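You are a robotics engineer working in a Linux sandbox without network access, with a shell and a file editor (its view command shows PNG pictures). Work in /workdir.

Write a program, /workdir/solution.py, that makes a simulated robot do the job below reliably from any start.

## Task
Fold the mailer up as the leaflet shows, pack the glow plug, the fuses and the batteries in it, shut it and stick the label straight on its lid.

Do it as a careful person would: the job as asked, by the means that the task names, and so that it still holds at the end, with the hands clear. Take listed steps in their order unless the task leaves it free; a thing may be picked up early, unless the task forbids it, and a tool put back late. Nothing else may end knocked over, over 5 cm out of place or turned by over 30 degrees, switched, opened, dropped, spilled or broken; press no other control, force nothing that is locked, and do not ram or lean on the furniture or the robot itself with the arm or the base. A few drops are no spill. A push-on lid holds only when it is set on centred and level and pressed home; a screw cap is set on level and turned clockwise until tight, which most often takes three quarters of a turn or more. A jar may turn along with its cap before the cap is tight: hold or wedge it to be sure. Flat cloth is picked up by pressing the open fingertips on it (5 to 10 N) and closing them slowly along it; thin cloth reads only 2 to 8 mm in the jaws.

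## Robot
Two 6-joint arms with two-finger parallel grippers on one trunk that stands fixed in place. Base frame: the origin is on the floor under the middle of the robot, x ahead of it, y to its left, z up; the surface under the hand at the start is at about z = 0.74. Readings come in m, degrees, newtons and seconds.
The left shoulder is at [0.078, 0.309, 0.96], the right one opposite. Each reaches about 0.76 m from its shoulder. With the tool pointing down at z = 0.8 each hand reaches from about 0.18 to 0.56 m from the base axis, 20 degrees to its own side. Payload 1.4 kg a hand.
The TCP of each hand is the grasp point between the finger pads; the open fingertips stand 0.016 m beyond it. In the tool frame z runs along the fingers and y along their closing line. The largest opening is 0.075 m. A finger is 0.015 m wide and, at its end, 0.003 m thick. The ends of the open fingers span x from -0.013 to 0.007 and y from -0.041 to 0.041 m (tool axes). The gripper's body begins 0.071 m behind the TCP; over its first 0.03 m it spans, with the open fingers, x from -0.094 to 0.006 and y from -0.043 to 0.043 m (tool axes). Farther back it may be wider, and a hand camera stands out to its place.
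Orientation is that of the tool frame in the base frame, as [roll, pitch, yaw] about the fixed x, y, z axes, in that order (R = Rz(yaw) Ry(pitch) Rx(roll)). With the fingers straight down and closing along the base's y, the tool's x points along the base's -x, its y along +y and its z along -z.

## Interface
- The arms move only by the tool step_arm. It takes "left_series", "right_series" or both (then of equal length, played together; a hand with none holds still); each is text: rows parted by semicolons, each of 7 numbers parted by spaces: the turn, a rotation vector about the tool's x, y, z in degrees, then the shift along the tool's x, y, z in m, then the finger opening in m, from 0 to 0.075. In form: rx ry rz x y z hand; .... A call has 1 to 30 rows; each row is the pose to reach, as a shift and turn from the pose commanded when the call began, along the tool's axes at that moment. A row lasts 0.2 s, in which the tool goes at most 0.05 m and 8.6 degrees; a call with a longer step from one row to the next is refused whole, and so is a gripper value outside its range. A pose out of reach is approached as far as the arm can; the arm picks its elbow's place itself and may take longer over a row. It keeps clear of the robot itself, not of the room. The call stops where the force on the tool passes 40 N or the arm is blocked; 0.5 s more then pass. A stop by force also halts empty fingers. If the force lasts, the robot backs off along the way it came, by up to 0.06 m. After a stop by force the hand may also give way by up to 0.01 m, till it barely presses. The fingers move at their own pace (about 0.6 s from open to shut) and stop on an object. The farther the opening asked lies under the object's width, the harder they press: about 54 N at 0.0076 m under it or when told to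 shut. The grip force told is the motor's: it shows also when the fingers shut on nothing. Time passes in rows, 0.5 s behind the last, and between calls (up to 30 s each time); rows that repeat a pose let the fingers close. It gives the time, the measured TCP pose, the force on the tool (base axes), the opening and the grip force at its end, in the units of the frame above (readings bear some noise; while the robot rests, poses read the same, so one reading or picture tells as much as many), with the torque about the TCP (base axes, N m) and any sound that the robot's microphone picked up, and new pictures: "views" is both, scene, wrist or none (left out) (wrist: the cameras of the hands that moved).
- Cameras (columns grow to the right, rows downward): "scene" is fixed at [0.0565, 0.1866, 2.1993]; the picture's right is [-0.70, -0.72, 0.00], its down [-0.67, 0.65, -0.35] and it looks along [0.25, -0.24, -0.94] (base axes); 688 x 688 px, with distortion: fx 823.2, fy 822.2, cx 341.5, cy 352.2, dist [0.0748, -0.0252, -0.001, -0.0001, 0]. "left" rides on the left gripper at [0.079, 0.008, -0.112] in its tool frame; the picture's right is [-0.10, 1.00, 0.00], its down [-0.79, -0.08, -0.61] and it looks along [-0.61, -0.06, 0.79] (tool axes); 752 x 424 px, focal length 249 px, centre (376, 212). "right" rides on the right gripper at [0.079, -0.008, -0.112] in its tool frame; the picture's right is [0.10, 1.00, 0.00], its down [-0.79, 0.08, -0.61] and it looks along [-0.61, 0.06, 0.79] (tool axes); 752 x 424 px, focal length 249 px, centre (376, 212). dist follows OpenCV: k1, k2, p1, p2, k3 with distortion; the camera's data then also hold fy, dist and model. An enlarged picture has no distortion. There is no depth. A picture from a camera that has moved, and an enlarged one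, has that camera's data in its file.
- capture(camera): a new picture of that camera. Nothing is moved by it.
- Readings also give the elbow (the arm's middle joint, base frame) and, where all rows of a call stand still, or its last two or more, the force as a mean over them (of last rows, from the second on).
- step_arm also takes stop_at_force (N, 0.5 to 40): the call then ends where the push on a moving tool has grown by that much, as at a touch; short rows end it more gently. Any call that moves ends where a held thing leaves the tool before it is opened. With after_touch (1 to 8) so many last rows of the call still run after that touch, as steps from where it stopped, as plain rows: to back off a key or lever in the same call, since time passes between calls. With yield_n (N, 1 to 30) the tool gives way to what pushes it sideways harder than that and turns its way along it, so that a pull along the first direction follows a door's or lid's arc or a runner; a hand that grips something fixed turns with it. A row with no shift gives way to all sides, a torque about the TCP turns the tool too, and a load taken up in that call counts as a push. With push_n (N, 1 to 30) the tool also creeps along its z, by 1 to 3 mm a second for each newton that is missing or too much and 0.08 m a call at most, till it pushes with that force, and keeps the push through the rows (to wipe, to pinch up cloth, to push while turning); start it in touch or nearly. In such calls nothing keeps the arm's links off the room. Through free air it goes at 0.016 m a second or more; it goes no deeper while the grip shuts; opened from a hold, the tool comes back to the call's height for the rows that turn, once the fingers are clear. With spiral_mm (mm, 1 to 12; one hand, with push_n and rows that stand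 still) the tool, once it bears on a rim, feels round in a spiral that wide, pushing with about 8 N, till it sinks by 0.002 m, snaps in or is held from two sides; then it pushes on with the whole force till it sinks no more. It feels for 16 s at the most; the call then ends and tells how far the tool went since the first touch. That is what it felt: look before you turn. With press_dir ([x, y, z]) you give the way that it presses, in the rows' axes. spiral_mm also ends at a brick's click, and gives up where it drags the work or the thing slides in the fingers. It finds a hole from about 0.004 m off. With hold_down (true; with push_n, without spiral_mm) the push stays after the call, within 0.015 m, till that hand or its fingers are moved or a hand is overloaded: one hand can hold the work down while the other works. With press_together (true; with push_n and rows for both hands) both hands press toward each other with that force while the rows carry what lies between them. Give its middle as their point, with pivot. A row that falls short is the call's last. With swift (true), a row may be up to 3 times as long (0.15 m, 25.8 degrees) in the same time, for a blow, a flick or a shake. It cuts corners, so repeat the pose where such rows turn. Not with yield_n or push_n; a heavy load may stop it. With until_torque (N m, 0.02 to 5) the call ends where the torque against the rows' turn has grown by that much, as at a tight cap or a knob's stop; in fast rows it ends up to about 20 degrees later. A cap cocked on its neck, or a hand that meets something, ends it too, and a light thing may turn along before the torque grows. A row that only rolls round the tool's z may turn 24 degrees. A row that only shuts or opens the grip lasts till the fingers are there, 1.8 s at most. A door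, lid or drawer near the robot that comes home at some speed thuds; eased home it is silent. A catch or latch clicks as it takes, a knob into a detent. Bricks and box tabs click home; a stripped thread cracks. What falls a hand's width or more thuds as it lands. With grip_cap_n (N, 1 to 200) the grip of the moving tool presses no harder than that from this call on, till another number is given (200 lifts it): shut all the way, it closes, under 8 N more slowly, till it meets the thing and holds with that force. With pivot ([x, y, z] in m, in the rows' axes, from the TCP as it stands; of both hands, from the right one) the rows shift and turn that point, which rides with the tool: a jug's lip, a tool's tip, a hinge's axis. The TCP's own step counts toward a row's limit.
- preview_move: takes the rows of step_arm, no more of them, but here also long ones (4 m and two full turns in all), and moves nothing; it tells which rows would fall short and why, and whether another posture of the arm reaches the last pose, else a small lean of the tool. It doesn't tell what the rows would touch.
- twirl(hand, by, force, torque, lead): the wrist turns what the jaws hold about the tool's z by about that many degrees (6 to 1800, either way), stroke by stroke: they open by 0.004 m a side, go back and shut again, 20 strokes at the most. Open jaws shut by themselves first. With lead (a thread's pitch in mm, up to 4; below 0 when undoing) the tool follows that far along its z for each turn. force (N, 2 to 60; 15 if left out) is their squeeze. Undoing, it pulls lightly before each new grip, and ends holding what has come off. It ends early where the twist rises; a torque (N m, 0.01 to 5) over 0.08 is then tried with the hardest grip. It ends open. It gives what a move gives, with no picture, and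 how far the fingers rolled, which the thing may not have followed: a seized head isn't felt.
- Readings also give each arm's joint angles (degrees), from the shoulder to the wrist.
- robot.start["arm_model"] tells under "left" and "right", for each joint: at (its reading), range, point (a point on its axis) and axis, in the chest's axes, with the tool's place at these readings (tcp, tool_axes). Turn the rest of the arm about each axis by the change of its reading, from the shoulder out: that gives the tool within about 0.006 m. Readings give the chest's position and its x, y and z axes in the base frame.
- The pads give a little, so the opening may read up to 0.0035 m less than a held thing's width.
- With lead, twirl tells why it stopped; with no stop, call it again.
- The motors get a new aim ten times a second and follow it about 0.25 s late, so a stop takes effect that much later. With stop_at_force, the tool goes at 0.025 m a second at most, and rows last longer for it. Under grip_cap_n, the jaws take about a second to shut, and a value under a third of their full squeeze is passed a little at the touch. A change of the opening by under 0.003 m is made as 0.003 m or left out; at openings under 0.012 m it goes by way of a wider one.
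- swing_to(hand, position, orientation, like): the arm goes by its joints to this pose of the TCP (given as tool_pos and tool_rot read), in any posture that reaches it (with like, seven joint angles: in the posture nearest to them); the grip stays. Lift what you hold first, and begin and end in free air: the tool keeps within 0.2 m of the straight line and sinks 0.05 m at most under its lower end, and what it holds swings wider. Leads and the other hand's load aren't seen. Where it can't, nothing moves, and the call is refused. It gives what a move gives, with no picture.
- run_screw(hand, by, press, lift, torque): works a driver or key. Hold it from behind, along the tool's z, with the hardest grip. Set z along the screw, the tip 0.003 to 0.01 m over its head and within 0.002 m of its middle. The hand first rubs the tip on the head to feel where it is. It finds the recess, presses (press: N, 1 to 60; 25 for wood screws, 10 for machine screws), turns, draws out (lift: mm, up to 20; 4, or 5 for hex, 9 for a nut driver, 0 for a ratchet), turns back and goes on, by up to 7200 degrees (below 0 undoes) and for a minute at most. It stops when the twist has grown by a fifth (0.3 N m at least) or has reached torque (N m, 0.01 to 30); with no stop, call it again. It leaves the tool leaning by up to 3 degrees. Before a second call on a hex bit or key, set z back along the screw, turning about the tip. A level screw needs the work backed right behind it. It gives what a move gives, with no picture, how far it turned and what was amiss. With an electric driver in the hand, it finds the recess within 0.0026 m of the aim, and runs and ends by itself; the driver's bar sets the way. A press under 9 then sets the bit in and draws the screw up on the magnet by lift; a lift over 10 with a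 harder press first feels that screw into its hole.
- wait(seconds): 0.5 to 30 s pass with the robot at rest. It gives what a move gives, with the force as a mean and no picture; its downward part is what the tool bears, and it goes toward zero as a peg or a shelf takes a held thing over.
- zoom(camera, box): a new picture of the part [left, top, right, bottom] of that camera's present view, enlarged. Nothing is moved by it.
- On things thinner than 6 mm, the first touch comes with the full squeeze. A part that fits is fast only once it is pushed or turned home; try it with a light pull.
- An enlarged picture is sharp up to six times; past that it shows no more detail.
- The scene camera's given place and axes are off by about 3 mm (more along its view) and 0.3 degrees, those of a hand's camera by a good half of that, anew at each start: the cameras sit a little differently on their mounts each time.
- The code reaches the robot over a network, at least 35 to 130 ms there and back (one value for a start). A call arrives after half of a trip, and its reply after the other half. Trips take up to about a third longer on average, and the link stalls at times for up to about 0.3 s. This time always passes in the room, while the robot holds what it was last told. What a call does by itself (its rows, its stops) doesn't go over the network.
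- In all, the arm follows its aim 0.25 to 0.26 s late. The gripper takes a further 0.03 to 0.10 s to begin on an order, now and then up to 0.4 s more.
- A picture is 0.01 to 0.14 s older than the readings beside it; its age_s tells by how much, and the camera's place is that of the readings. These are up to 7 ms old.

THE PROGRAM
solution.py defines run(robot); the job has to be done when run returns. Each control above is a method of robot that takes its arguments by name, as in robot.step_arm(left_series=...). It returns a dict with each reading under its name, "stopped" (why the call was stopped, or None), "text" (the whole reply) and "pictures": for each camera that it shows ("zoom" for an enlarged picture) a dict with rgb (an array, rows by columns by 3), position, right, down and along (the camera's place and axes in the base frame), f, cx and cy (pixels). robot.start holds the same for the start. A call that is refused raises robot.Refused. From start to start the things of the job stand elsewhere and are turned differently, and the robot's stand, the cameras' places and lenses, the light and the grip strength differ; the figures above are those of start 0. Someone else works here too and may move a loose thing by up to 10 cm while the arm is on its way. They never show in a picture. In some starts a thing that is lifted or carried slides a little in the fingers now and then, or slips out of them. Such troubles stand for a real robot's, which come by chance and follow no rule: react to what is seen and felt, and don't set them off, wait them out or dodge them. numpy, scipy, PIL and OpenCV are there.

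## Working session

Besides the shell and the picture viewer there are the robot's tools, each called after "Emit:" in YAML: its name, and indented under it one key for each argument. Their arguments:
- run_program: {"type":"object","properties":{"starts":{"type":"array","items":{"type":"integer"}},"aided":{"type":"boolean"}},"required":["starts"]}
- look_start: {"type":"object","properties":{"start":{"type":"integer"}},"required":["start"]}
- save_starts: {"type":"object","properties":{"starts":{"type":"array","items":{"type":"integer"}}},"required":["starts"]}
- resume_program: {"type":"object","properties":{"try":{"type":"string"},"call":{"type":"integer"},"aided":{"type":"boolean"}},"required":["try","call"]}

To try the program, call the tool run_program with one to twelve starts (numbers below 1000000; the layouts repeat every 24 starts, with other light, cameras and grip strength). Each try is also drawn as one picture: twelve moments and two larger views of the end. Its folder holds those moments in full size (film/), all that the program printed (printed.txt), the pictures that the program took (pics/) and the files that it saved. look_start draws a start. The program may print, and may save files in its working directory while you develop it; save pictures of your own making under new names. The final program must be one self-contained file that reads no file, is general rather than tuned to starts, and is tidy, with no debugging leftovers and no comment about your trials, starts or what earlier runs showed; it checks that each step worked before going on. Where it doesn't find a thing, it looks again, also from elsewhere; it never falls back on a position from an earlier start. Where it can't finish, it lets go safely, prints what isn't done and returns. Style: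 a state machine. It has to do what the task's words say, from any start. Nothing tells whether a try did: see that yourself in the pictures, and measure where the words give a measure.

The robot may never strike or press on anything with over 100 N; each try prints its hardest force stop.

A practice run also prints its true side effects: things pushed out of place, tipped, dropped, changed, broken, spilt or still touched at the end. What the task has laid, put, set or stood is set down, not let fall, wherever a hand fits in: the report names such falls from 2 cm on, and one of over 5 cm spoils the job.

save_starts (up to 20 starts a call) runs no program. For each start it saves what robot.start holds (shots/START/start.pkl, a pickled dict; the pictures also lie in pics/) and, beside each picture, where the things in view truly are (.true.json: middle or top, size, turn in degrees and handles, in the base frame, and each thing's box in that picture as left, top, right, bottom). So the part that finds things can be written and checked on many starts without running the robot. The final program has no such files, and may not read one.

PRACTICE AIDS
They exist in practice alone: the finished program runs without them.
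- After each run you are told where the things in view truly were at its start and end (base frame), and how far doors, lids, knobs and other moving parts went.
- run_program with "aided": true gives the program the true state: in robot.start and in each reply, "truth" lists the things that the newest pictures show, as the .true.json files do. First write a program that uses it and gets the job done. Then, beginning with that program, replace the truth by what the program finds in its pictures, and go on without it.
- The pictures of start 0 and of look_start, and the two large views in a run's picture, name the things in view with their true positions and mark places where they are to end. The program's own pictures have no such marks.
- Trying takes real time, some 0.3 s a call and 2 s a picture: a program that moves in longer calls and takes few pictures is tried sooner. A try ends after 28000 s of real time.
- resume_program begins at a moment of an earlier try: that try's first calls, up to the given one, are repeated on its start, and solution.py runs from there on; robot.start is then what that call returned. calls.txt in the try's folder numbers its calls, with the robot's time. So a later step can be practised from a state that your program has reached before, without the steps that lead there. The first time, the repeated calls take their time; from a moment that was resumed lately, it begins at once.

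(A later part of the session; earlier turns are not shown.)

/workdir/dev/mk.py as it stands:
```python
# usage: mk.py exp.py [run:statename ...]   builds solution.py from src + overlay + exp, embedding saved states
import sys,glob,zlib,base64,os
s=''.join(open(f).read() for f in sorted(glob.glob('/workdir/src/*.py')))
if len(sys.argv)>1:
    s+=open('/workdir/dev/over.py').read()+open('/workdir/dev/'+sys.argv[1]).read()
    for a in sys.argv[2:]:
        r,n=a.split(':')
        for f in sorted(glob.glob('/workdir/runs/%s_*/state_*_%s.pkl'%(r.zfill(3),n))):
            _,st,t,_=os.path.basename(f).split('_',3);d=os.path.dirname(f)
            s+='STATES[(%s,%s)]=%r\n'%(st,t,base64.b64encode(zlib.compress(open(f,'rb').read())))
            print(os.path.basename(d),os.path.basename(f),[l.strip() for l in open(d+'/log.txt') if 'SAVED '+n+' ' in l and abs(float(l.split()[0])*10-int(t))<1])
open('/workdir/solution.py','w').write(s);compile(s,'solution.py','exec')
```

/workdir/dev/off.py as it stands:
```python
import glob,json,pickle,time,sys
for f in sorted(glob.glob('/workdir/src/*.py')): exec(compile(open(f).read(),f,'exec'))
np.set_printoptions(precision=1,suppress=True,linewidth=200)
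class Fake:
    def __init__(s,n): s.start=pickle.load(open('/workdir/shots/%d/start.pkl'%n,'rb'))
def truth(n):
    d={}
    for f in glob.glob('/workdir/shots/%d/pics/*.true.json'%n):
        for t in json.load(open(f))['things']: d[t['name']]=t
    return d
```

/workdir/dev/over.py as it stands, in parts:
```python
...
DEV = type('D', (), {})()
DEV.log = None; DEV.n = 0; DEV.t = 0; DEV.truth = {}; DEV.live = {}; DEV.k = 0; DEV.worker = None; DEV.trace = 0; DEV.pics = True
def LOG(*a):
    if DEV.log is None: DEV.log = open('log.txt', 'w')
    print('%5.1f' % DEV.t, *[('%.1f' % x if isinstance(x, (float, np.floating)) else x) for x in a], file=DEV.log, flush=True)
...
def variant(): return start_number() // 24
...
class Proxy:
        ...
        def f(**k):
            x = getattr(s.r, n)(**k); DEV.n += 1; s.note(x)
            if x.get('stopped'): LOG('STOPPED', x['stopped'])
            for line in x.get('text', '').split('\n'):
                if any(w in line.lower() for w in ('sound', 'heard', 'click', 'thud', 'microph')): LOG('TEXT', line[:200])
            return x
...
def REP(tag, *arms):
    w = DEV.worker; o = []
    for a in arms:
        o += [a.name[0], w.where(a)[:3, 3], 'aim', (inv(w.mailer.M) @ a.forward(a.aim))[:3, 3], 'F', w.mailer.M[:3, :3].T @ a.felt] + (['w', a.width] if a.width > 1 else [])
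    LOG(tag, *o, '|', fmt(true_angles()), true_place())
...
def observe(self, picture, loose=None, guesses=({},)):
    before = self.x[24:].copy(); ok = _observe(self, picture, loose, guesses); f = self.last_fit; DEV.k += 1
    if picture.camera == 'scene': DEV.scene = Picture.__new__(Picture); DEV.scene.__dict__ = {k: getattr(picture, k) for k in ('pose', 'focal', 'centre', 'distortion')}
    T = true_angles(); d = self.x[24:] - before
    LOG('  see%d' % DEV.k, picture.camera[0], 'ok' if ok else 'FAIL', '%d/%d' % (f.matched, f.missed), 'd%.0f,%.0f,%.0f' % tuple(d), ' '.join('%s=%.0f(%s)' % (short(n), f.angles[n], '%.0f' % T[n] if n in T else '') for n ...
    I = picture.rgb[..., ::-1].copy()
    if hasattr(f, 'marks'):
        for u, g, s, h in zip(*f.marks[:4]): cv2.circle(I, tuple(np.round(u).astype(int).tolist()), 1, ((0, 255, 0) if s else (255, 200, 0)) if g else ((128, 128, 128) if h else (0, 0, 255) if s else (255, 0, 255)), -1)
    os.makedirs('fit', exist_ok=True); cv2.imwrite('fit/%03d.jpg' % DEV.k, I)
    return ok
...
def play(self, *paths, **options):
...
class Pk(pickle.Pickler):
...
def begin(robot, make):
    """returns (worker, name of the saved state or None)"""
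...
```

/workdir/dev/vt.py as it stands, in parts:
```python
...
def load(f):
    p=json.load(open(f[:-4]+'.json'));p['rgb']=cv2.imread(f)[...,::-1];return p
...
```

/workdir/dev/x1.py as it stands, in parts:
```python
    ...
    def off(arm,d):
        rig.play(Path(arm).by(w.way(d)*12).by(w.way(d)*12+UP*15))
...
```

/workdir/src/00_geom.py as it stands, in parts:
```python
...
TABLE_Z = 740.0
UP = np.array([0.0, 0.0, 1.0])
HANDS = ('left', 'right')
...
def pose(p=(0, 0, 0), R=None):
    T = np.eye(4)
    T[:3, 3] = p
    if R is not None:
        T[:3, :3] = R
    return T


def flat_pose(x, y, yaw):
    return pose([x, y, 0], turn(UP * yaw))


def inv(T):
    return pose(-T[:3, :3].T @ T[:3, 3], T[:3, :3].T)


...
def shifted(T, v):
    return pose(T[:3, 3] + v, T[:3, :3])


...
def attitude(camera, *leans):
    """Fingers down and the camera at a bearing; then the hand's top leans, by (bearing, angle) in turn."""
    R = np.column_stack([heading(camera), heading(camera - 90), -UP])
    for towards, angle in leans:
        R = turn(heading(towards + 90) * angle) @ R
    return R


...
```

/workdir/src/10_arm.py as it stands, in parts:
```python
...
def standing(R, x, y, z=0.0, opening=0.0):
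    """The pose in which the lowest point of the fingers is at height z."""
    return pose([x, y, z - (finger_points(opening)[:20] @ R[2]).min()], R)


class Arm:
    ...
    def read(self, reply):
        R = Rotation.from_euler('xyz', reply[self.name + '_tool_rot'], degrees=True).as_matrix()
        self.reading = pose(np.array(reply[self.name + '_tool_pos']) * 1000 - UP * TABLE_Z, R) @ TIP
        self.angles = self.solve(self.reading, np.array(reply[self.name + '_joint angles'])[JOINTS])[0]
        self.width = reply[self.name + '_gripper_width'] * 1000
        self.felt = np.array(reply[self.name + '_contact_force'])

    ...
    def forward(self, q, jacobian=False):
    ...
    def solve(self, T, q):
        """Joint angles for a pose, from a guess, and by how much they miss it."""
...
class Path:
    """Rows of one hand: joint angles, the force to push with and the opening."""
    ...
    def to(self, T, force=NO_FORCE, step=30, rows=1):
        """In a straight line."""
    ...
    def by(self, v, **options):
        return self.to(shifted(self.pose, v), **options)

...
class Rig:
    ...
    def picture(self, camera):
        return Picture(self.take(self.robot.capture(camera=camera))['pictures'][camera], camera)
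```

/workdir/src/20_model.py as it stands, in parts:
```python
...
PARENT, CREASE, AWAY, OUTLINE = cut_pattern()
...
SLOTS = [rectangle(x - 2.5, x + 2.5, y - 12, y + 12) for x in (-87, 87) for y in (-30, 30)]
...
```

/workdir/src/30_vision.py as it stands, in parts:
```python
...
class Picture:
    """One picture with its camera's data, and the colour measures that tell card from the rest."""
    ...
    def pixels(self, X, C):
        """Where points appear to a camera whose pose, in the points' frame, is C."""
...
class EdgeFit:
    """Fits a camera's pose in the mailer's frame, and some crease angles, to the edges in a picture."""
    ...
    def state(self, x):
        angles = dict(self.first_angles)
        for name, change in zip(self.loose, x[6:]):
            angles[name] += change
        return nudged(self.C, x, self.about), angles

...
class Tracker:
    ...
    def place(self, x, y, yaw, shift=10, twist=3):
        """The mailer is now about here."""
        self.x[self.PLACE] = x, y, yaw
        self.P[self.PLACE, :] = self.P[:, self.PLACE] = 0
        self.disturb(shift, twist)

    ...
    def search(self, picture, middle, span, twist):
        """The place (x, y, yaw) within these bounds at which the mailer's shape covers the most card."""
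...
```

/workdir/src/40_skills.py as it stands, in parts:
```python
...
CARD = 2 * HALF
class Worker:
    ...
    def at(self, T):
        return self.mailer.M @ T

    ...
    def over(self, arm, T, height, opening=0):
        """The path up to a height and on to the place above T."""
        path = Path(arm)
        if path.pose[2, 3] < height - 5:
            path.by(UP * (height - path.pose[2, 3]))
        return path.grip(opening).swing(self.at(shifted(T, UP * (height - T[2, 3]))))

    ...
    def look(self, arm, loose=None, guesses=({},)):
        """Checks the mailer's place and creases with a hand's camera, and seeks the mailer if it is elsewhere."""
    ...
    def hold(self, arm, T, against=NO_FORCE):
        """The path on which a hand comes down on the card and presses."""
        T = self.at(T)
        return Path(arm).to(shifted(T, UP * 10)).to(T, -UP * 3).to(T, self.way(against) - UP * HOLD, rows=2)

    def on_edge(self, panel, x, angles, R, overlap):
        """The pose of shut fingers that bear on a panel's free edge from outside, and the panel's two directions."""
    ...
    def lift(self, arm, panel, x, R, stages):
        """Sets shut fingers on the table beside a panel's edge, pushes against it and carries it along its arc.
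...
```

View /workdir/dev/a.png

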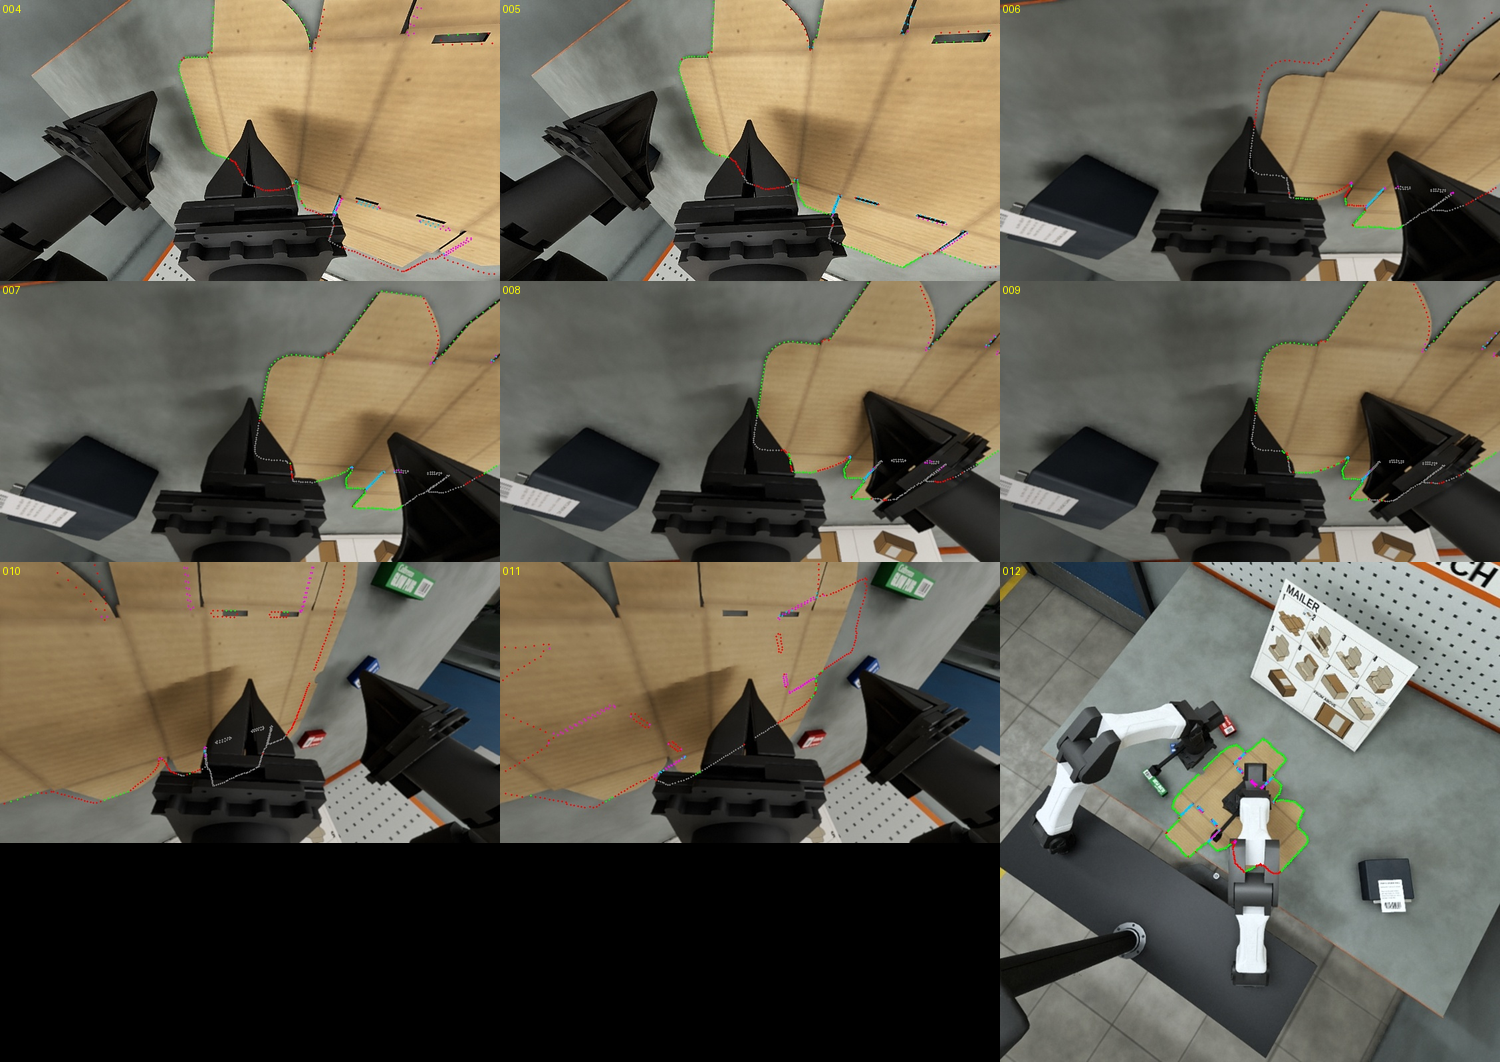

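```bash
cd /workdir; cat runs/017_start44/log.txt | head -20; head -20 runs/017_start44/calls.txt; ls runs/017_start44/pics | head -20; cat runs/017_start44/pics/00[3-9]_right.json | head -40 | tr -d '\n ' | head -c 1200
```

```text
  0.0   see1 s ok 461/56 d-1,0,0 
  0.0   see2 l ok 437/27 d-4,3,0 
  0.0   see3 r ok 432/35 d1,-0,0 
  4.1   see4 l FAIL 125/114 d0,0,0 
  4.1   see5 l ok 214/64 d3,2,-1 
  4.1   see6 r FAIL 84/109 d0,0,0 
  4.1   see7 r ok 187/34 d-1,1,3 
  7.1 hold l [ 41.3 160.8   1.7] aim [ 35.  165.    4.2] F [-0.6 -3.  25.2] |  @430,29,169 t0
 10.7 lifted flap r [ 23.1 235.5  38. ] aim [ 35.  268.6  34.2] F [-0.8  0.6 -2. ] |  @430,29,169 t0
 11.9   see8 r ok 153/57 d-1,-0,0 fl=2(0)
 15.7 lifted flap r [ 24.4 239.   37.1] aim [ 35.  265.9  35.6] F [ 0.4  0.3 -1.7] |  @430,29,169 t0
 16.9   see9 r ok 157/41 d-1,-0,0 fl=2(0)
 23.4   see10 r FAIL 21/153 d0,0,0 
 23.4   see11 r FAIL 30/200 d0,0,0 
 23.4   see12 s ok 431/69 d-3,5,-1 
 23.4   see13 l ok 196/73 d-1,1,0 
 26.3 hold r [42.4 25.6  8.2] aim [35.  20.   4.2] F [-0.6  7.3 30.8] |  @430,28,169 t0
 29.9 lifted front l [ 33.2 -68.1  35.7] aim [  35.  -105.1   37.7] F [ 0.2  0.2 -2.7] |  @430,28,169 t0
 31.1   see14 l ok 192/88 d-0,0,0 fr=-3(0)
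 35.7 lifted front l [ 36.1 -53.2  51.9] aim [ 35.  -76.   56.7] F [ 0.6 -0.4 -1.2] | fr=1 @430,28,169 t0
1 4.1 s step_arm
2 4.2 s capture
3 4.4 s capture
4 4.7 s capture
5 4.8 s capture
6 7.1 s step_arm
7 10.7 s step_arm
8 11.9 s step_arm
9 12.0 s capture
10 15.7 s step_arm
11 16.9 s step_arm
12 17.0 s capture
13 19.0 s step_arm
14 21.5 s step_arm
15 23.4 s step_arm
16 23.5 s capture
17 23.7 s capture
18 24.2 s capture
19 26.3 s step_arm
20 29.9 s step_arm
000_left.json
000_left.png
000_right.json
000_right.png
000_scene.json
000_scene.png
002_left.json
002_left.png
003_scene.json
003_scene.png
004_right.json
004_right.png
005_scene.json
005_scene.png
010_right.json
010_right.png
014_right.json
014_right.png
019_right.json
019_right.png
{"position":[0.2587,-0.2471,0.9054],"right":[0.0716,0.9973,-0.014],"down":[0.8122,-0.0502,0.5812],"along":[0.5789,-0.053,-0.8136],"f":249.2,"cx":376.0,"cy":212.0,"age_s":0.067}
```

```bash
cd /workdir; python3 - <<'E'
s=open('dev/over.py').read()
s=s.replace("""    before = self.x[24:].copy(); ok""","""    if not getattr(DEV, 'dry', 0):
        os.makedirs('obs', exist_ok=True); b = io.BytesIO(); self.rig.heard = self.rig.heard[-3000:]
        Pk(b).dump((self, {k: getattr(picture, k) for k in ('camera', 'focal', 'centre', 'distortion', 'pose')}, cv2.imencode('.png', picture.rgb)[1], loose, guesses, DEV.live))
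        open('obs/%03d.pkl' % (DEV.k + 1), 'wb').write(b.getvalue())
    before = self.x[24:].copy(); ok""")
s=s.replace("'d%.0f,%.0f,%.0f' % tuple(d),","'d%.0f,%.0f,%.0f' % tuple(d), *([f.x[:6]] if DEV.more else []),")
s=s.replace("DEV.pics = True","DEV.pics = True; DEV.more = 0")
open('dev/over.py','w').write(s)
E
cat > dev/x2.py <<'E'
def survey(w):
    k=w.mailer;P=w.rig.robot.start['pictures'];p=Picture(P['scene'],'scene');k.place(450,0,0);k.place(*k.search(p,(450,0,0),200,180),6,3);k.observe(p)
    for h in HANDS: k.observe(Picture(P[h],h))
def experiment(robot):
    w,name=begin(robot,Worker);v=variant();k=w.mailer;rig=w.rig;A=k.angles;DEV.more=1
    survey(w)
    F,B=w.left,w.right;c=0;x=35
    def st(tag): LOG(tag,*[y for a in(F,B) for y in(a.name[0],'lag',np.round(a.aim-a.angles-a.offset,1),'cmd-read',(a.command-a.reading)[:3,3])])
    def looks():
        st('end')
        for a in(F,B,F,B): w.look(a);st('  cap')
    H=standing(attitude(c,(-90,28)),x,165,CARD);R=attitude(c);T=w.on_edge('flap',x,{},R,0)[0]
    rig.play(w.over(F,H,50),w.over(B,shifted(T,AWAY['flap']*12),40));looks()
    rig.play(w.hold(F,H,AWAY['flap']*3));REP('hold',F)
    DEV.trace=(1,2)
    rig.play(w.lift(B,'flap',x,R,[({'flap':a},9,5*min(1,a/14)) for a in(2,7,12,16,20,25,30,35,40)]))
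    rig.play(Path(B).by(UP*30));rig.play(Path(F).to(w.at(H),rows=2).by(UP*40))
    rig.play(w.over(B,pose([x,200,0],attitude(c)),70),w.over(F,pose([x,-100,0],attitude(c)),70));looks()
    H=standing(attitude(c,(90,28)),x,20,CARD);T=w.on_edge('front',x,{},R,0)[0]
    rig.play(w.over(B,H,50),w.over(F,shifted(T,AWAY['front']*12),40));looks()
    rig.play(w.hold(B,H,AWAY['front']*3));REP('hold',B)
    DEV.trace=(1,2)
    rig.play(w.lift(F,'front',x,R,[({'front':a},9,5*min(1,a/14)) for a in(2,7,12,16,20,25,30,35,40)]))
E
python3 dev/mk.py x2.py
```

```text
(no output)
```

Emit:
run_program:
  starts: [44]
  aided: true

```text
start 44: the program ran to its end; ended at 38 s after 41 calls; force stops 0; side effects: order mailer is still touched; picture: runs/018_start44/film.png
truly, at the start (base frame, m): mailer middle [0.43, 0.029, 0.741], turned 169.0 degrees; glow plug middle [0.342, 0.237, 0.749], turned 74.0 degrees; mailer inside top [0.43, 0.025, 0.743], turned 169.0 degrees; fuses middle [0.62, 0.158, 0.748], turned -116.0 degrees; batteries middle [0.474, 0.239, 0.748], turned -46.0 degrees; label middle [0.425, -0.518, 0.815], turned -54.0 degrees; mailer right lid wing middle [0.297, -0.119, 0.741], turned to 0.0 degrees (shut 90.0, open 0.0); mailer right back ear middle [0.302, -0.032, 0.741], turned to 0.0 degrees (shut 90.0, open 0.0); mailer lid middle [0.398, -0.138, 0.741], turned to -0.0 degrees (shut 90.0, open 0.0); mailer back wall middle [0.414, -0.056, 0.741], turned to -0.0 degrees (shut 90.0, open 0.0); mailer tuck flap middle [0.383, -0.217, 0.741], turned to -0.0 degrees (shut 90.0, open 0.0); mailer right front ear middle [0.333, 0.133, 0.741], turned to -0.0 degrees (shut 90.0, open 0.0); mailer right outer wall middle [0.31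, 0.052, 0.741], turned to -0.0 degrees (shut 90.0, open 0.0); mailer right wall top middle [0.278, 0.058, 0.741], turned to -0.0 degrees (shut 90.0, open 0.0); mailer right inner wall middle [0.247, 0.064, 0.741], turned to -0.0 degrees (shut 90.0, open 0.0); mailer left lid wing middle [0.5, -0.158, 0.741], turned to 0.0 degrees (shut 90.0, open 0.0)
truly, at the end (base frame, m): mailer middle [0.43, 0.028, 0.741], turned 169.0 degrees; glow plug middle [0.342, 0.237, 0.749], turned 74.0 degrees; mailer inside top [0.429, 0.024, 0.743], turned 169.0 degrees; fuses middle [0.62, 0.158, 0.748], turned -116.0 degrees; batteries middle [0.474, 0.239, 0.748], turned -46.0 degrees; label middle [0.425, -0.518, 0.815], turned -54.0 degrees; mailer front wall middle [0.446, 0.112, 0.743], turned to 2.5 degrees (shut 90.0, open 0.0); mailer back wall middle [0.414, -0.056, 0.742], turned to 0.0 degrees (shut 90.0, open 0.0); mailer right outer wall middle [0.31, 0.051, 0.742], turned to 0.0 degrees (shut 90.0, open 0.0); mailer right back ear middle [0.301, -0.033, 0.742], turned to 0.0 degrees (shut 90.0, open 0.0); mailer right front ear middle [0.333, 0.132, 0.743], turned to 0.0 degrees (shut 90.0, open 0.0); mailer right wall top middle [0.278, 0.057, 0.742], turned to -0.0 degrees (shut 90.0, open 0.0); mailer lid middle [0.398, -0.139, 0.742], turned to 0.0 degrees (shut 90.0, open 0.0); mailer right lid wing middle [0.297, -0.12, 0.742], turned to 0.1 degrees (shut 90.0, open 0.0); mailer right inner wall middle [0.247, 0.063, 0.742], turned to -0.0 degrees (shut 90.0, open 0.0); mailer left front ear middle [0.558, 0.089, 0.743], turned to 0.0 degrees (shut 90.0, open 0.0)
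truly, parts that move: mailer right lid wing turns from 90 (shut) to 0 (open) degrees: 0 at the start, 0 to 0.1 on the way, 0.1 at the end; mailer right back ear turns from 90 (shut) to 0 (open) degrees: 0 at the start, 0 to 0 on the way, 0 at the end; mailer lid turns from 90 (shut) to 0 (open) degrees: -0 at the start, -0 to 0.1 on the way, 0 at the end; mailer back wall turns from 90 (shut) to 0 (open) degrees: -0 at the start, -0.1 to -0 on the way, 0 at the end; mailer tuck flap turns from 90 (shut) to 0 (open) degrees: -0 at the start, -0 to 15.2 on the way, 0.5 at the end; mailer right front ear turns from 90 (shut) to 0 (open) degrees: -0 at the start, -0 to -0 on the way, 0 at the end; mailer right outer wall turns from 90 (shut) to 0 (open) degrees: -0 at the start, -0 to -0 on the way, 0 at the end; mailer right wall top turns from 90 (shut) to 0 (open) degrees: -0 at the start, -0 to -0 on the way, -0 at the end
```

```bash
cd /workdir; cat runs/018_start44/log.txt | sed 's/  */ /g'
```

```text
 0.0 see1 s ok 461/56 d-1,0,0 [-3.3 -0.3 2.9 -0. 0.1 -0.3] 
 0.0 see2 l ok 437/27 d-4,3,0 [-5.7 -4. -2.7 -3.3 -0.6 -1.9] 
 0.0 see3 r ok 432/35 d1,-0,0 [-3. -5.4 4. -1.5 1.3 -0.9] 
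 3.9 end l lag [-0.2 0.7 -1.3 -0.5 -1. 0.2] cmd-read [ 2.9 -12.4 0.3] r lag [ 0.2 0. -0.6 0. 0. -0.1] cmd-read [-1.5 -4.1 -5.6]
 3.9 see4 l FAIL 104/119 d0,0,0 [-7.8 -5.8 -0.6 -0.2 0.2 0.2] 
 3.9 see5 l ok 214/66 d3,2,-1 [ 2. 3.7 3.4 -1. 0.3 0.9] 
 3.9 cap l lag [-0.2 0.7 -1.3 -0.5 -1. 0.2] cmd-read [ 2.9 -12.4 0.3] r lag [ 0.2 0. -0.6 0. 0. -0.1] cmd-read [-1.5 -4.1 -5.6]
 3.9 see6 r FAIL 81/112 d0,0,0 [-1.1 0.9 0.3 -0. 0.1 0.1] 
 3.9 see7 r ok 196/31 d-1,1,3 [12.2 0.9 2. -0.7 0.2 -2.7] 
 3.9 cap l lag [-0.2 0.7 -1.3 -0.5 -1. 0.2] cmd-read [ 2.9 -12.4 0.3] r lag [ 0.2 0. -0.6 0. 0. -0.1] cmd-read [-1.5 -4.1 -5.6]
 3.9 see8 l ok 227/62 d-3,2,0 [-9.3 -7.5 -0.1 -0.4 0.1 -0.2] 
 3.9 cap l lag [-0.2 0.7 -1.3 -0.5 -1. 0.2] cmd-read [ 2.9 -12.4 0.3] r lag [ 0.2 0. -0.6 0. 0. -0.1] cmd-read [-1.5 -4.1 -5.6]
 3.9 see9 r ok 192/36 d0,0,-0 [ 0.4 0.8 1. -0.2 0.1 0.1] 
 3.9 cap l lag [-0.2 0.7 -1.3 -0.5 -1. 0.2] cmd-read [ 2.9 -12.4 0.3] r lag [ 0.2 0. -0.6 0. 0. -0.1] cmd-read [-1.5 -4.1 -5.6]
 7.3 hold l [ 42. 160.7 1.4] aim [ 35. 165. 4.2] F [-1.3 -5. 26.2] | @430,29,169 t0
 8.3 r1 r [ 40.9 291.9 24. ] aim [ 35.7 290.7 24.1] F [-0.6 0.1 1. ] | @430,29,169 t0
 9.3 r3 r [ 40.5 289.6 2.6] aim [ 35. 289. 4.] F [-0.2 -0.1 4.2] | @430,29,169 t0
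 10.3 r5 r [ 40.1 288.8 2.6] aim [ 35. 286. -0.] F [2.9 4. 7.2] | @430,29,169 t0
 11.3 r7 r [ 40.4 288.5 2.8] aim [ 35. 280. -0.] F [2.4 6.4 6. ] | @430,29,169 t0
 12.3 r9 r [ 38.4 276.3 2.8] aim [ 35. 280. 1.8] F [ 0.8 7.9 -1.3] | @430,29,169 t0
 13.3 r11 r [ 38.9 275.4 11.2] aim [ 35. 279.1 11. ] F [ 1.1 6.7 -3.7] | fl=9 @430,29,169 t0
 14.3 r13 r [ 38.9 274.3 16.3] aim [ 35. 277.3 18.1] F [ 1. 9. -5.5] | fl=15 @430,29,169 t0
 15.3 r15 r [ 21.6 233. 36.6] aim [ 35. 273.6 26.5] F [-0.2 0.5 -0.7] | @430,29,169 t0
 16.3 r17 r [ 22.6 227.5 38.4] aim [ 35. 268.6 34.2] F [-0.1 0.7 -1.6] | @430,29,169 t0
 22.0 end l lag [ 0.5 -0.2 -0.3 0.2 0.4 -0.4] cmd-read [-1.6 4.9 7.8] r lag [-0.4 -0.1 0.2 -0.3 -0.1 -0.4] cmd-read [ 1.3 -1. -2.5]
 22.0 see10 l ok 260/99 d-2,1,0 [-1.5 3.5 0.8 0.4 0.1 0.2] 
 22.0 cap l lag [ 0.5 -0.2 -0.3 0.2 0.4 -0.4] cmd-read [-1.6 4.9 7.8] r lag [-0.4 -0.1 0.2 -0.3 -0.1 -0.4] cmd-read [ 1.3 -1. -2.5]
 22.0 see11 r ok 319/32 d-0,-0,0 [-0.9 -0. -0.7 0.2 0.2 -0.2] 
 22.0 cap l lag [ 0.5 -0.2 -0.3 0.2 0.4 -0.4] cmd-read [-1.6 4.9 7.8] r lag [-0.4 -0.1 0.2 -0.3 -0.1 -0.4] cmd-read [ 1.3 -1. -2.5]
 22.0 see12 l ok 260/94 d-0,0,0 [-0.5 1.7 0.6 0.2 0. -0. ] 
 22.0 cap l lag [ 0.5 -0.2 -0.3 0.2 0.4 -0.4] cmd-read [-1.6 4.9 7.8] r lag [-0.4 -0.1 0.2 -0.3 -0.1 -0.4] cmd-read [ 1.3 -1. -2.5]
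 22.0 see13 r ok 319/32 d-0,-0,0 [-0.7 -0.1 -0.5 0.2 0.1 -0.1] 
 22.0 cap l lag [ 0.5 -0.2 -0.3 0.2 0.4 -0.4] cmd-read [-1.6 4.9 7.8] r lag [-0.4 -0.1 0.2 -0.3 -0.1 -0.4] cmd-read [ 1.3 -1. -2.5]
 24.6 end l lag [ 0.3 0.1 -0.1 -0.1 0.1 0.1] cmd-read [-3.4 5.1 -9.8] r lag [-0.2 0.2 0.1 -1.7 -1.4 0.7] cmd-read [ 4.4 12.9 -0. ]
 24.6 see14 l ok 208/45 d-0,1,-0 [ 0.4 2.1 1.3 0.4 0. -0.1] 
 24.6 cap l lag [ 0.3 0.1 -0.1 -0.1 0.1 0.1] cmd-read [-3.4 5.1 -9.8] r lag [-0.2 0.2 0.1 -1.7 -1.4 0.7] cmd-read [ 4.4 12.9 -0. ]
 24.6 see15 r FAIL 33/145 d0,0,0 [-0. 0.1 -0.3 -0. -0.1 -0. ] 
 24.6 see16 r FAIL 24/197 d0,0,0 [ 2.8 2.1 0.1 -0. 0. 1.4] 
 24.6 see17 s ok 438/69 d-1,4,-0 [-1.4 4.2 0.1 0. 0. 0.1] 
 24.6 cap l lag [ 0.3 0.1 -0.1 -0.1 0.1 0.1] cmd-read [-3.4 5.1 -9.8] r lag [-0.2 0.2 0.1 -1.7 -1.4 0.7] cmd-read [ 4.4 12.9 -0. ]
 24.6 see18 l ok 204/59 d1,2,0 [ 0.3 3.5 1. 0.3 0. -0.2] 
 24.6 cap l lag [ 0.3 0.1 -0.1 -0.1 0.1 0.1] cmd-read [-3.4 5.1 -9.8] r lag [-0.2 0.2 0.1 -1.7 -1.4 0.7] cmd-read [ 4.4 12.9 -0. ]
 24.6 see19 r FAIL 77/109 d0,0,0 [-0.4 2.8 -0.2 0.1 -0. -0.2] 
 24.6 see20 r FAIL 29/186 d0,0,0 [-6.9 2.7 0.5 -0. 0.1 -1.2] 
 24.6 see21 s ok 443/68 d-0,5,-0 [-1.2 5. 0. 0. 0. 0. ] 
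 24.6 cap l lag [ 0.3 0.1 -0.1 -0.1 0.1 0.1] cmd-read [-3.4 5.1 -9.8] r lag [-0.2 0.2 0.1 -1.7 -1.4 0.7] cmd-read [ 4.4 12.9 -0. ]
 28.5 hold r [42.5 25. 7.7] aim [35. 20. 4.2] F [ 0. 6.8 29.5] | @430,28,169 t0
 29.5 r1 l [ 37.8 -128.7 25.2] aim [ 35.3 -128.1 24. ] F [-0.7 -0.7 0.1] | @430,28,169 t0
 30.5 r3 l [ 38.8 -126.4 2.4] aim [ 35. -126.8 4. ] F [-0.6 -0.5 2. ] | @430,28,169 t0
 31.5 r5 l [ 36.7 -121.8 -2. ] aim [ 35. -123.8 0. ] F [ 3.9 -1.2 1. ] | @430,28,169 t0
 32.6 r7 l [ 36.1 -116.1 -1.6] aim [ 35. -117.8 -0. ] F [ 4. -3.8 1.2] | @430,28,169 t0
 33.6 r9 l [ 36. -115.5 -0.4] aim [ 35. -117.8 2. ] F [-0.1 -9.2 -1.8] | @430,28,169 t0
 34.6 r11 l [ 35.7 -114.4 10.4] aim [ 35. -116.8 12.1] F [ 0.1 -8.8 -3.9] | fr=11 @430,28,169 t0
 35.6 r13 l [ 36. -113.1 15.1] aim [ 35. -114.8 20. ] F [ 0.4 -9.5 -3.2] | fr=15 @430,28,169 t0
 36.6 r15 l [ 36.2 -69.2 32. ] aim [ 35. -110.7 29.3] F [ 0.6 1.2 -1. ] | fr=2 @430,28,169 t0
 37.6 r17 l [ 33.8 -59.7 36.5] aim [ 35. -105.1 37.7] F [ 0.1 0.2 -2.1] | fr=2 @430,28,169 t0
```

```bash
cd /workdir; cat >> dev/off.py <<'E'
import io
class Un(pickle.Unpickler):
    def persistent_load(s,p): return globals().get(p[1],Worker) if p[0]=='c' else None
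def obs(f):
    k,d,png,loose,guesses,live=Un(open(f,'rb')).load();C=d['pose']
    data=dict(rgb=cv2.imdecode(png,1),f=d['focal'][0],fy=d['focal'][1],cx=d['centre'][0]+.5,cy=d['centre'][1]+.5,dist=d['distortion'],position=(C[:3,3]+UP*TABLE_Z)/1000,right=C[:3,0],down=C[:3,1],along=C[:3,2])
    return k,Picture(data,d['camera']),loose,guesses,live
def drawfit(p,f):
    I=p.rgb[...,::-1].copy()
    for u,g,s,h in zip(*f.marks[:4]): cv2.circle(I,tuple(np.round(u).astype(int).tolist()),1,((0,255,0) if s else (255,200,0)) if g else ((128,128,128) if h else (0,0,255) if s else (255,0,255)),-1)
    return I
def tile(ims,cols,w,name='/workdir/dev/a.png'):
    ims=[cv2.resize(i,(w,int(w*.564)),interpolation=cv2.INTER_AREA) for i in ims];ims+=[ims[0]*0]*(-len(ims)%cols)
    cv2.imwrite(name,np.vstack([np.hstack(ims[i:i+cols]) for i in range(0,len(ims),cols)]))
E
cat > dev/t8.py <<'E'
exec(open('/workdir/dev/off.py').read())
ims=[]
for i in (2,4,10,14,3,6,11,15):
    k,p,loose,g,live=obs('/workdir/runs/018_start44/obs/%03d.pkl'%i)
    M=flat_pose(430,29 if i<14 else 28.5,169);a=k.rig.arms[p.camera];C=inv(M)@p.pose;about=C[:3,3]+150*C[:3,2]
    f=EdgeFit(p,C,about,np.diag([15,15,15,5,5,5.])**2,{n:0 for n in k.angles},{},np.zeros(6),[40,30,30,20,12,8,5,3,3])
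    Ct=M@f.state(f.x)[0];T=Ct@inv(p.pose)@a.forward(a.angles);q=a.solve(T,a.angles)[0]
    print(i,p.camera,f.matched,f.missed,'q',a.angles,'off',q-a.angles,'ekf',a.offset,np.sqrt(np.diag(k.P))[k.OFFSETS[a.name]],'sd',np.sqrt(np.diag(f.covariance)));ims.append(drawfit(p,f))
tile(ims,2,752)
E
python3 dev/t8.py
```

```text
2 left 446 13 q [25.5  6.3 96.7 76.7 89.2 25.3] off [ 1.   2.1 -2.4  2.3  3.2 -1.3] ekf [0. 0. 0. 0. 0. 0.] [1.2 1.2 1.5 2.  2.  2. ] sd [1.3 1.  1.7 0.2 0.3 0.1]
4 left 245 50 q [43.  57.3 63.4 43.  64.8 37. ] off [ 0.4  2.4 -4.6  5.1  4.1 -2.1] ekf [ 0.7  1.2 -0.7  0.8  3.  -1. ] [0.6 0.7 0.9 0.6 0.3 0.8] sd [0.3 0.3 0.3 0.1 0.2 0.1]
10 left 259 96 q [22.6 41.9 82.9 53.6 86.1 14.9] off [ 0.8  2.3 -3.6  3.3  3.  -1.6] ekf [-0.   0.9 -1.   2.   3.5 -2. ] [0.3 0.4 0.7 0.5 0.2 0.4] sd [0.6 0.3 0.7 0.2 0.2 0.1]
14 left 210 43 q [18.7 42.8 87.8 47.6 86.5 10.2] off [ 1.   2.2 -3.4  3.3  2.7 -1.8] ekf [ 0.2  0.8 -0.6  1.7  3.4 -1.6] [0.2 0.4 0.6 0.4 0.1 0.3] sd [0.7 0.3 1.3 0.3 0.2 0.2]
3 right 430 37 q [32.1 17.3 90.3 72.  89.3 31.5] off [ 0.5 -1.5  0.9 -1.4 -0.2  1.8] ekf [0. 0. 0. 0. 0. 0.] [1.2 1.2 1.5 2.  2.  2. ] sd [0.9 1.1 0.8 0.2 0.2 0.1]
6 right 182 45 q [  6.8  26.9 117.8  37.8  90.2  16.8] off [-0.  -2.7  2.  -1.6 -0.5  1. ] ekf [ 0.4 -0.5 -0.4 -1.  -0.2  1.3] [0.5 0.6 0.8 0.5 0.3 0.7] sd [0.5 0.4 1.1 0.2 0.2 0.2]
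11 right 332 26 q [ 21.3  31.  102.5  49.   90.8  31.1] off [-0.2 -2.   2.2 -2.6 -0.6  1.2] ekf [ 0.5 -1.5  1.1 -1.8 -0.7  1.4] [0.4 0.5 0.7 0.4 0.2 0.4] sd [0.4 0.4 0.5 0.1 0.1 0.1]
15 right 178 33 q [32.  41.8 95.8 26.2 71.9 44.3] off [-0.3 -1.9  2.7 -2.6  0.2  1.1] ekf [ 0.6 -1.6  1.2 -1.9 -0.6  1.5] [0.3 0.4 0.6 0.3 0.1 0.4] sd [0.4 0.3 0.3 0.1 0.2 0.1]
```

View /workdir/dev/a.png

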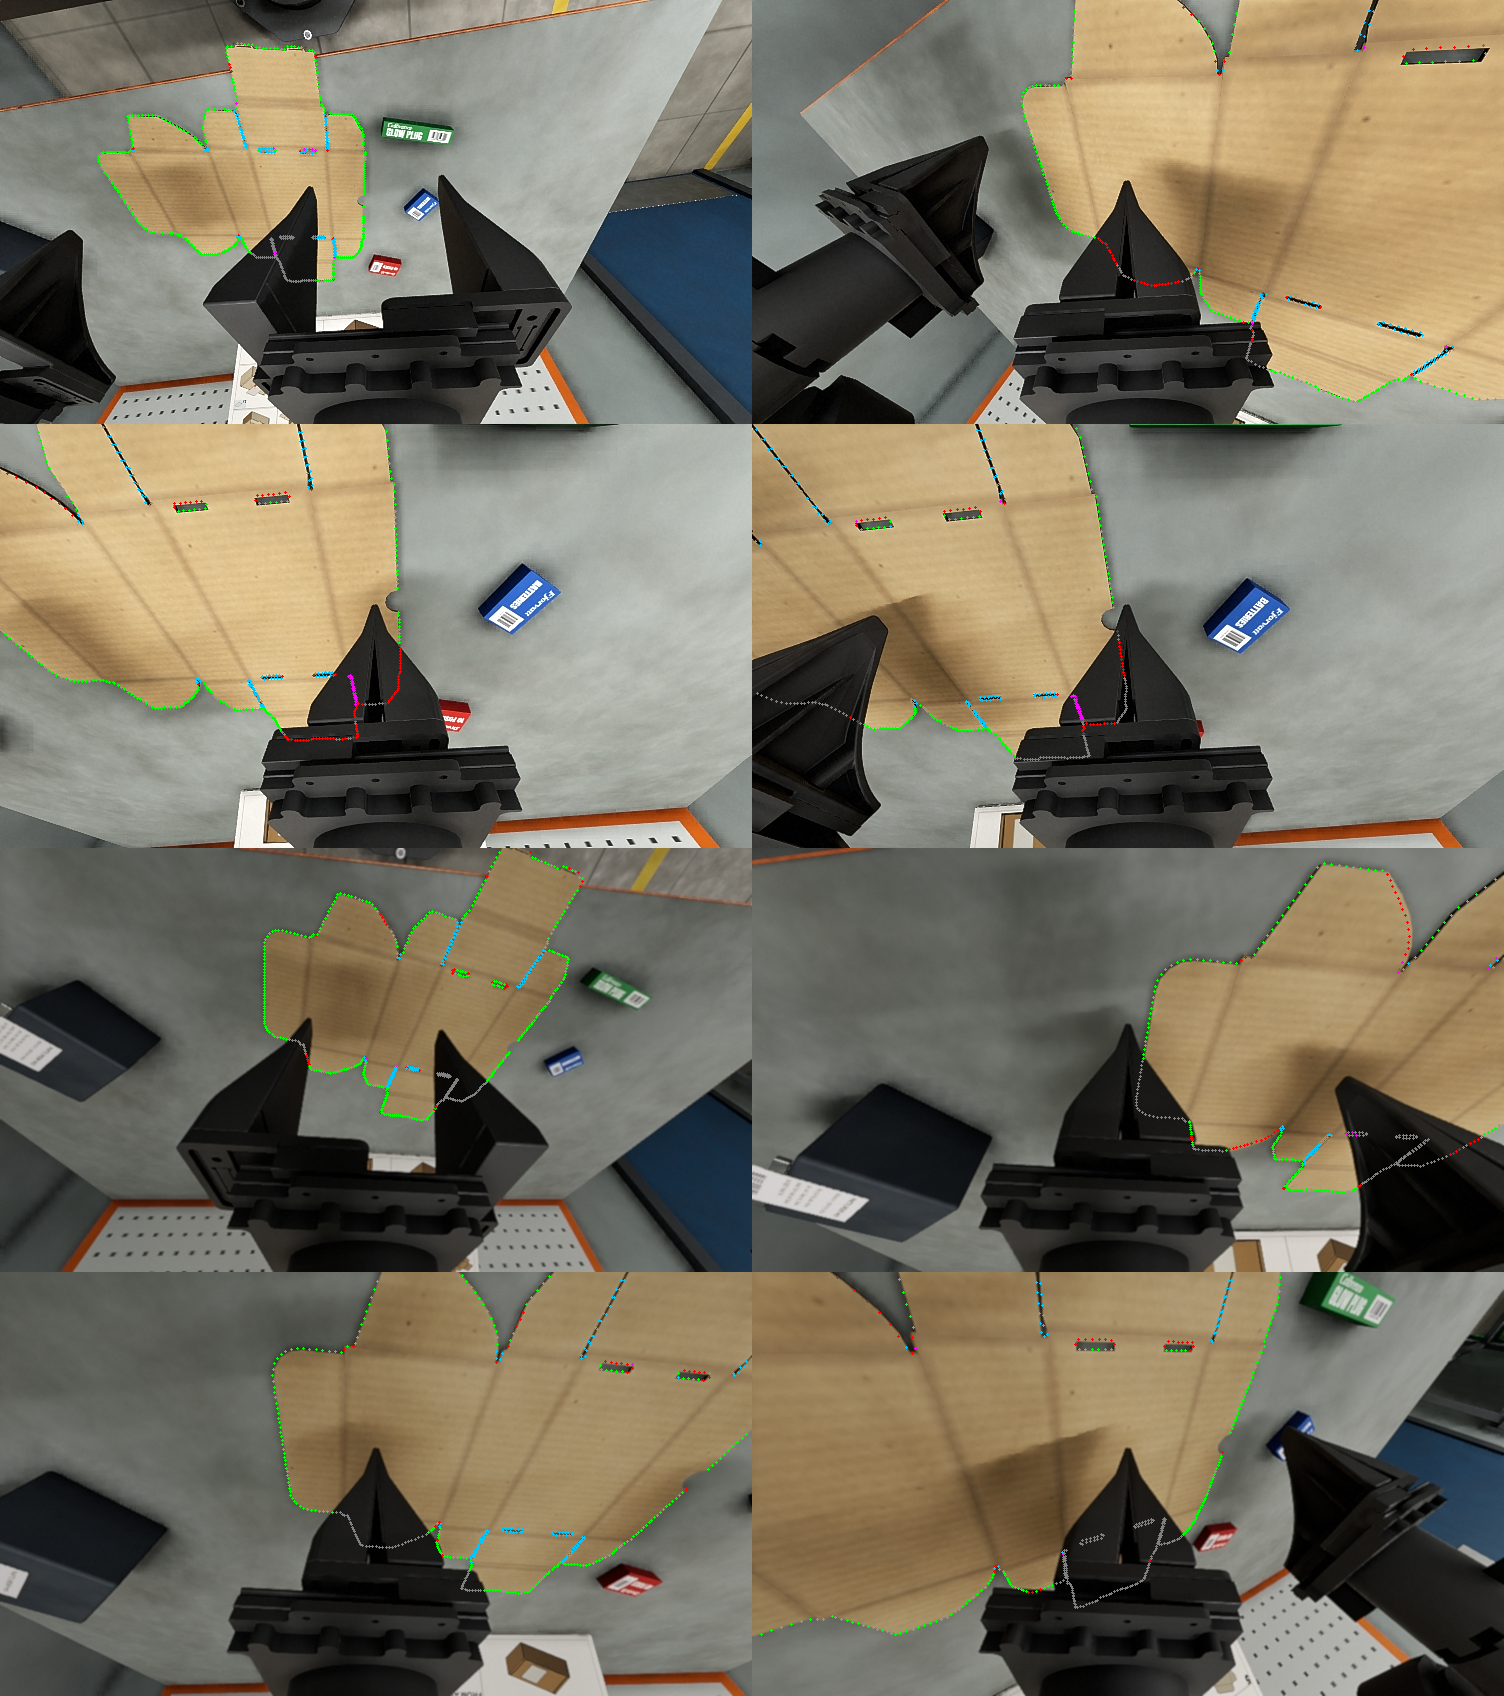

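```bash
cd /workdir; cat > dev/t9.py <<'E'
exec(open('/workdir/dev/off.py').read())
out=[]
for i,box in ((4,(70,150,100,240)),(6,(70,150,100,240)),(11,(70,150,100,240)),(10,(70,150,-125,15)),(15,(70,150,-70,70)),(14,(70,150,-125,15))):
    k,p,loose,g,live=obs('/workdir/runs/018_start44/obs/%03d.pkl'%i)
    M=flat_pose(430,29,169);C=inv(M)@p.pose;about=C[:3,3]+150*C[:3,2]
    f=EdgeFit(p,C,about,np.diag([15,15,15,5,5,5.])**2,{n:0 for n in k.angles},{},np.zeros(6),[40,30,30,20,12,8,5,3,3]);C=f.state(f.x)[0]
    s=4;xs=np.arange(box[0],box[1],1/s);ys=np.arange(box[3],box[2],-1/s);X=np.stack([*np.meshgrid(xs,ys),np.full((len(ys),len(xs)),2.8)],-1)
    U=p.pixels(X,C).astype(np.float32);I=cv2.remap(p.rgb[...,::-1].copy(),U[...,0],U[...,1],cv2.INTER_CUBIC);print(C[:3,3])
    for o in list(OUTLINE.values())+SLOTS: cv2.polylines(I,[np.round(np.c_[(o[:,0]-box[0])*s,(box[3]-o[:,1])*s]*8).astype(np.int32)],True,(255,0,0),1,cv2.LINE_AA,3)
    out.append(I)
cv2.imwrite('/workdir/dev/a.png',np.vstack([np.hstack(out[:3]),np.hstack(out[3:])]))
E
python3 dev/t9.py
```

```text
[108.8  93.6 165.3]
[119.4 302.5 169. ]
[113.8 205.4 195.9]
[ 108.5 -106.4  197.8]
[114.3  88.6 155.2]
[ 109.7 -138.5  170.5]
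```

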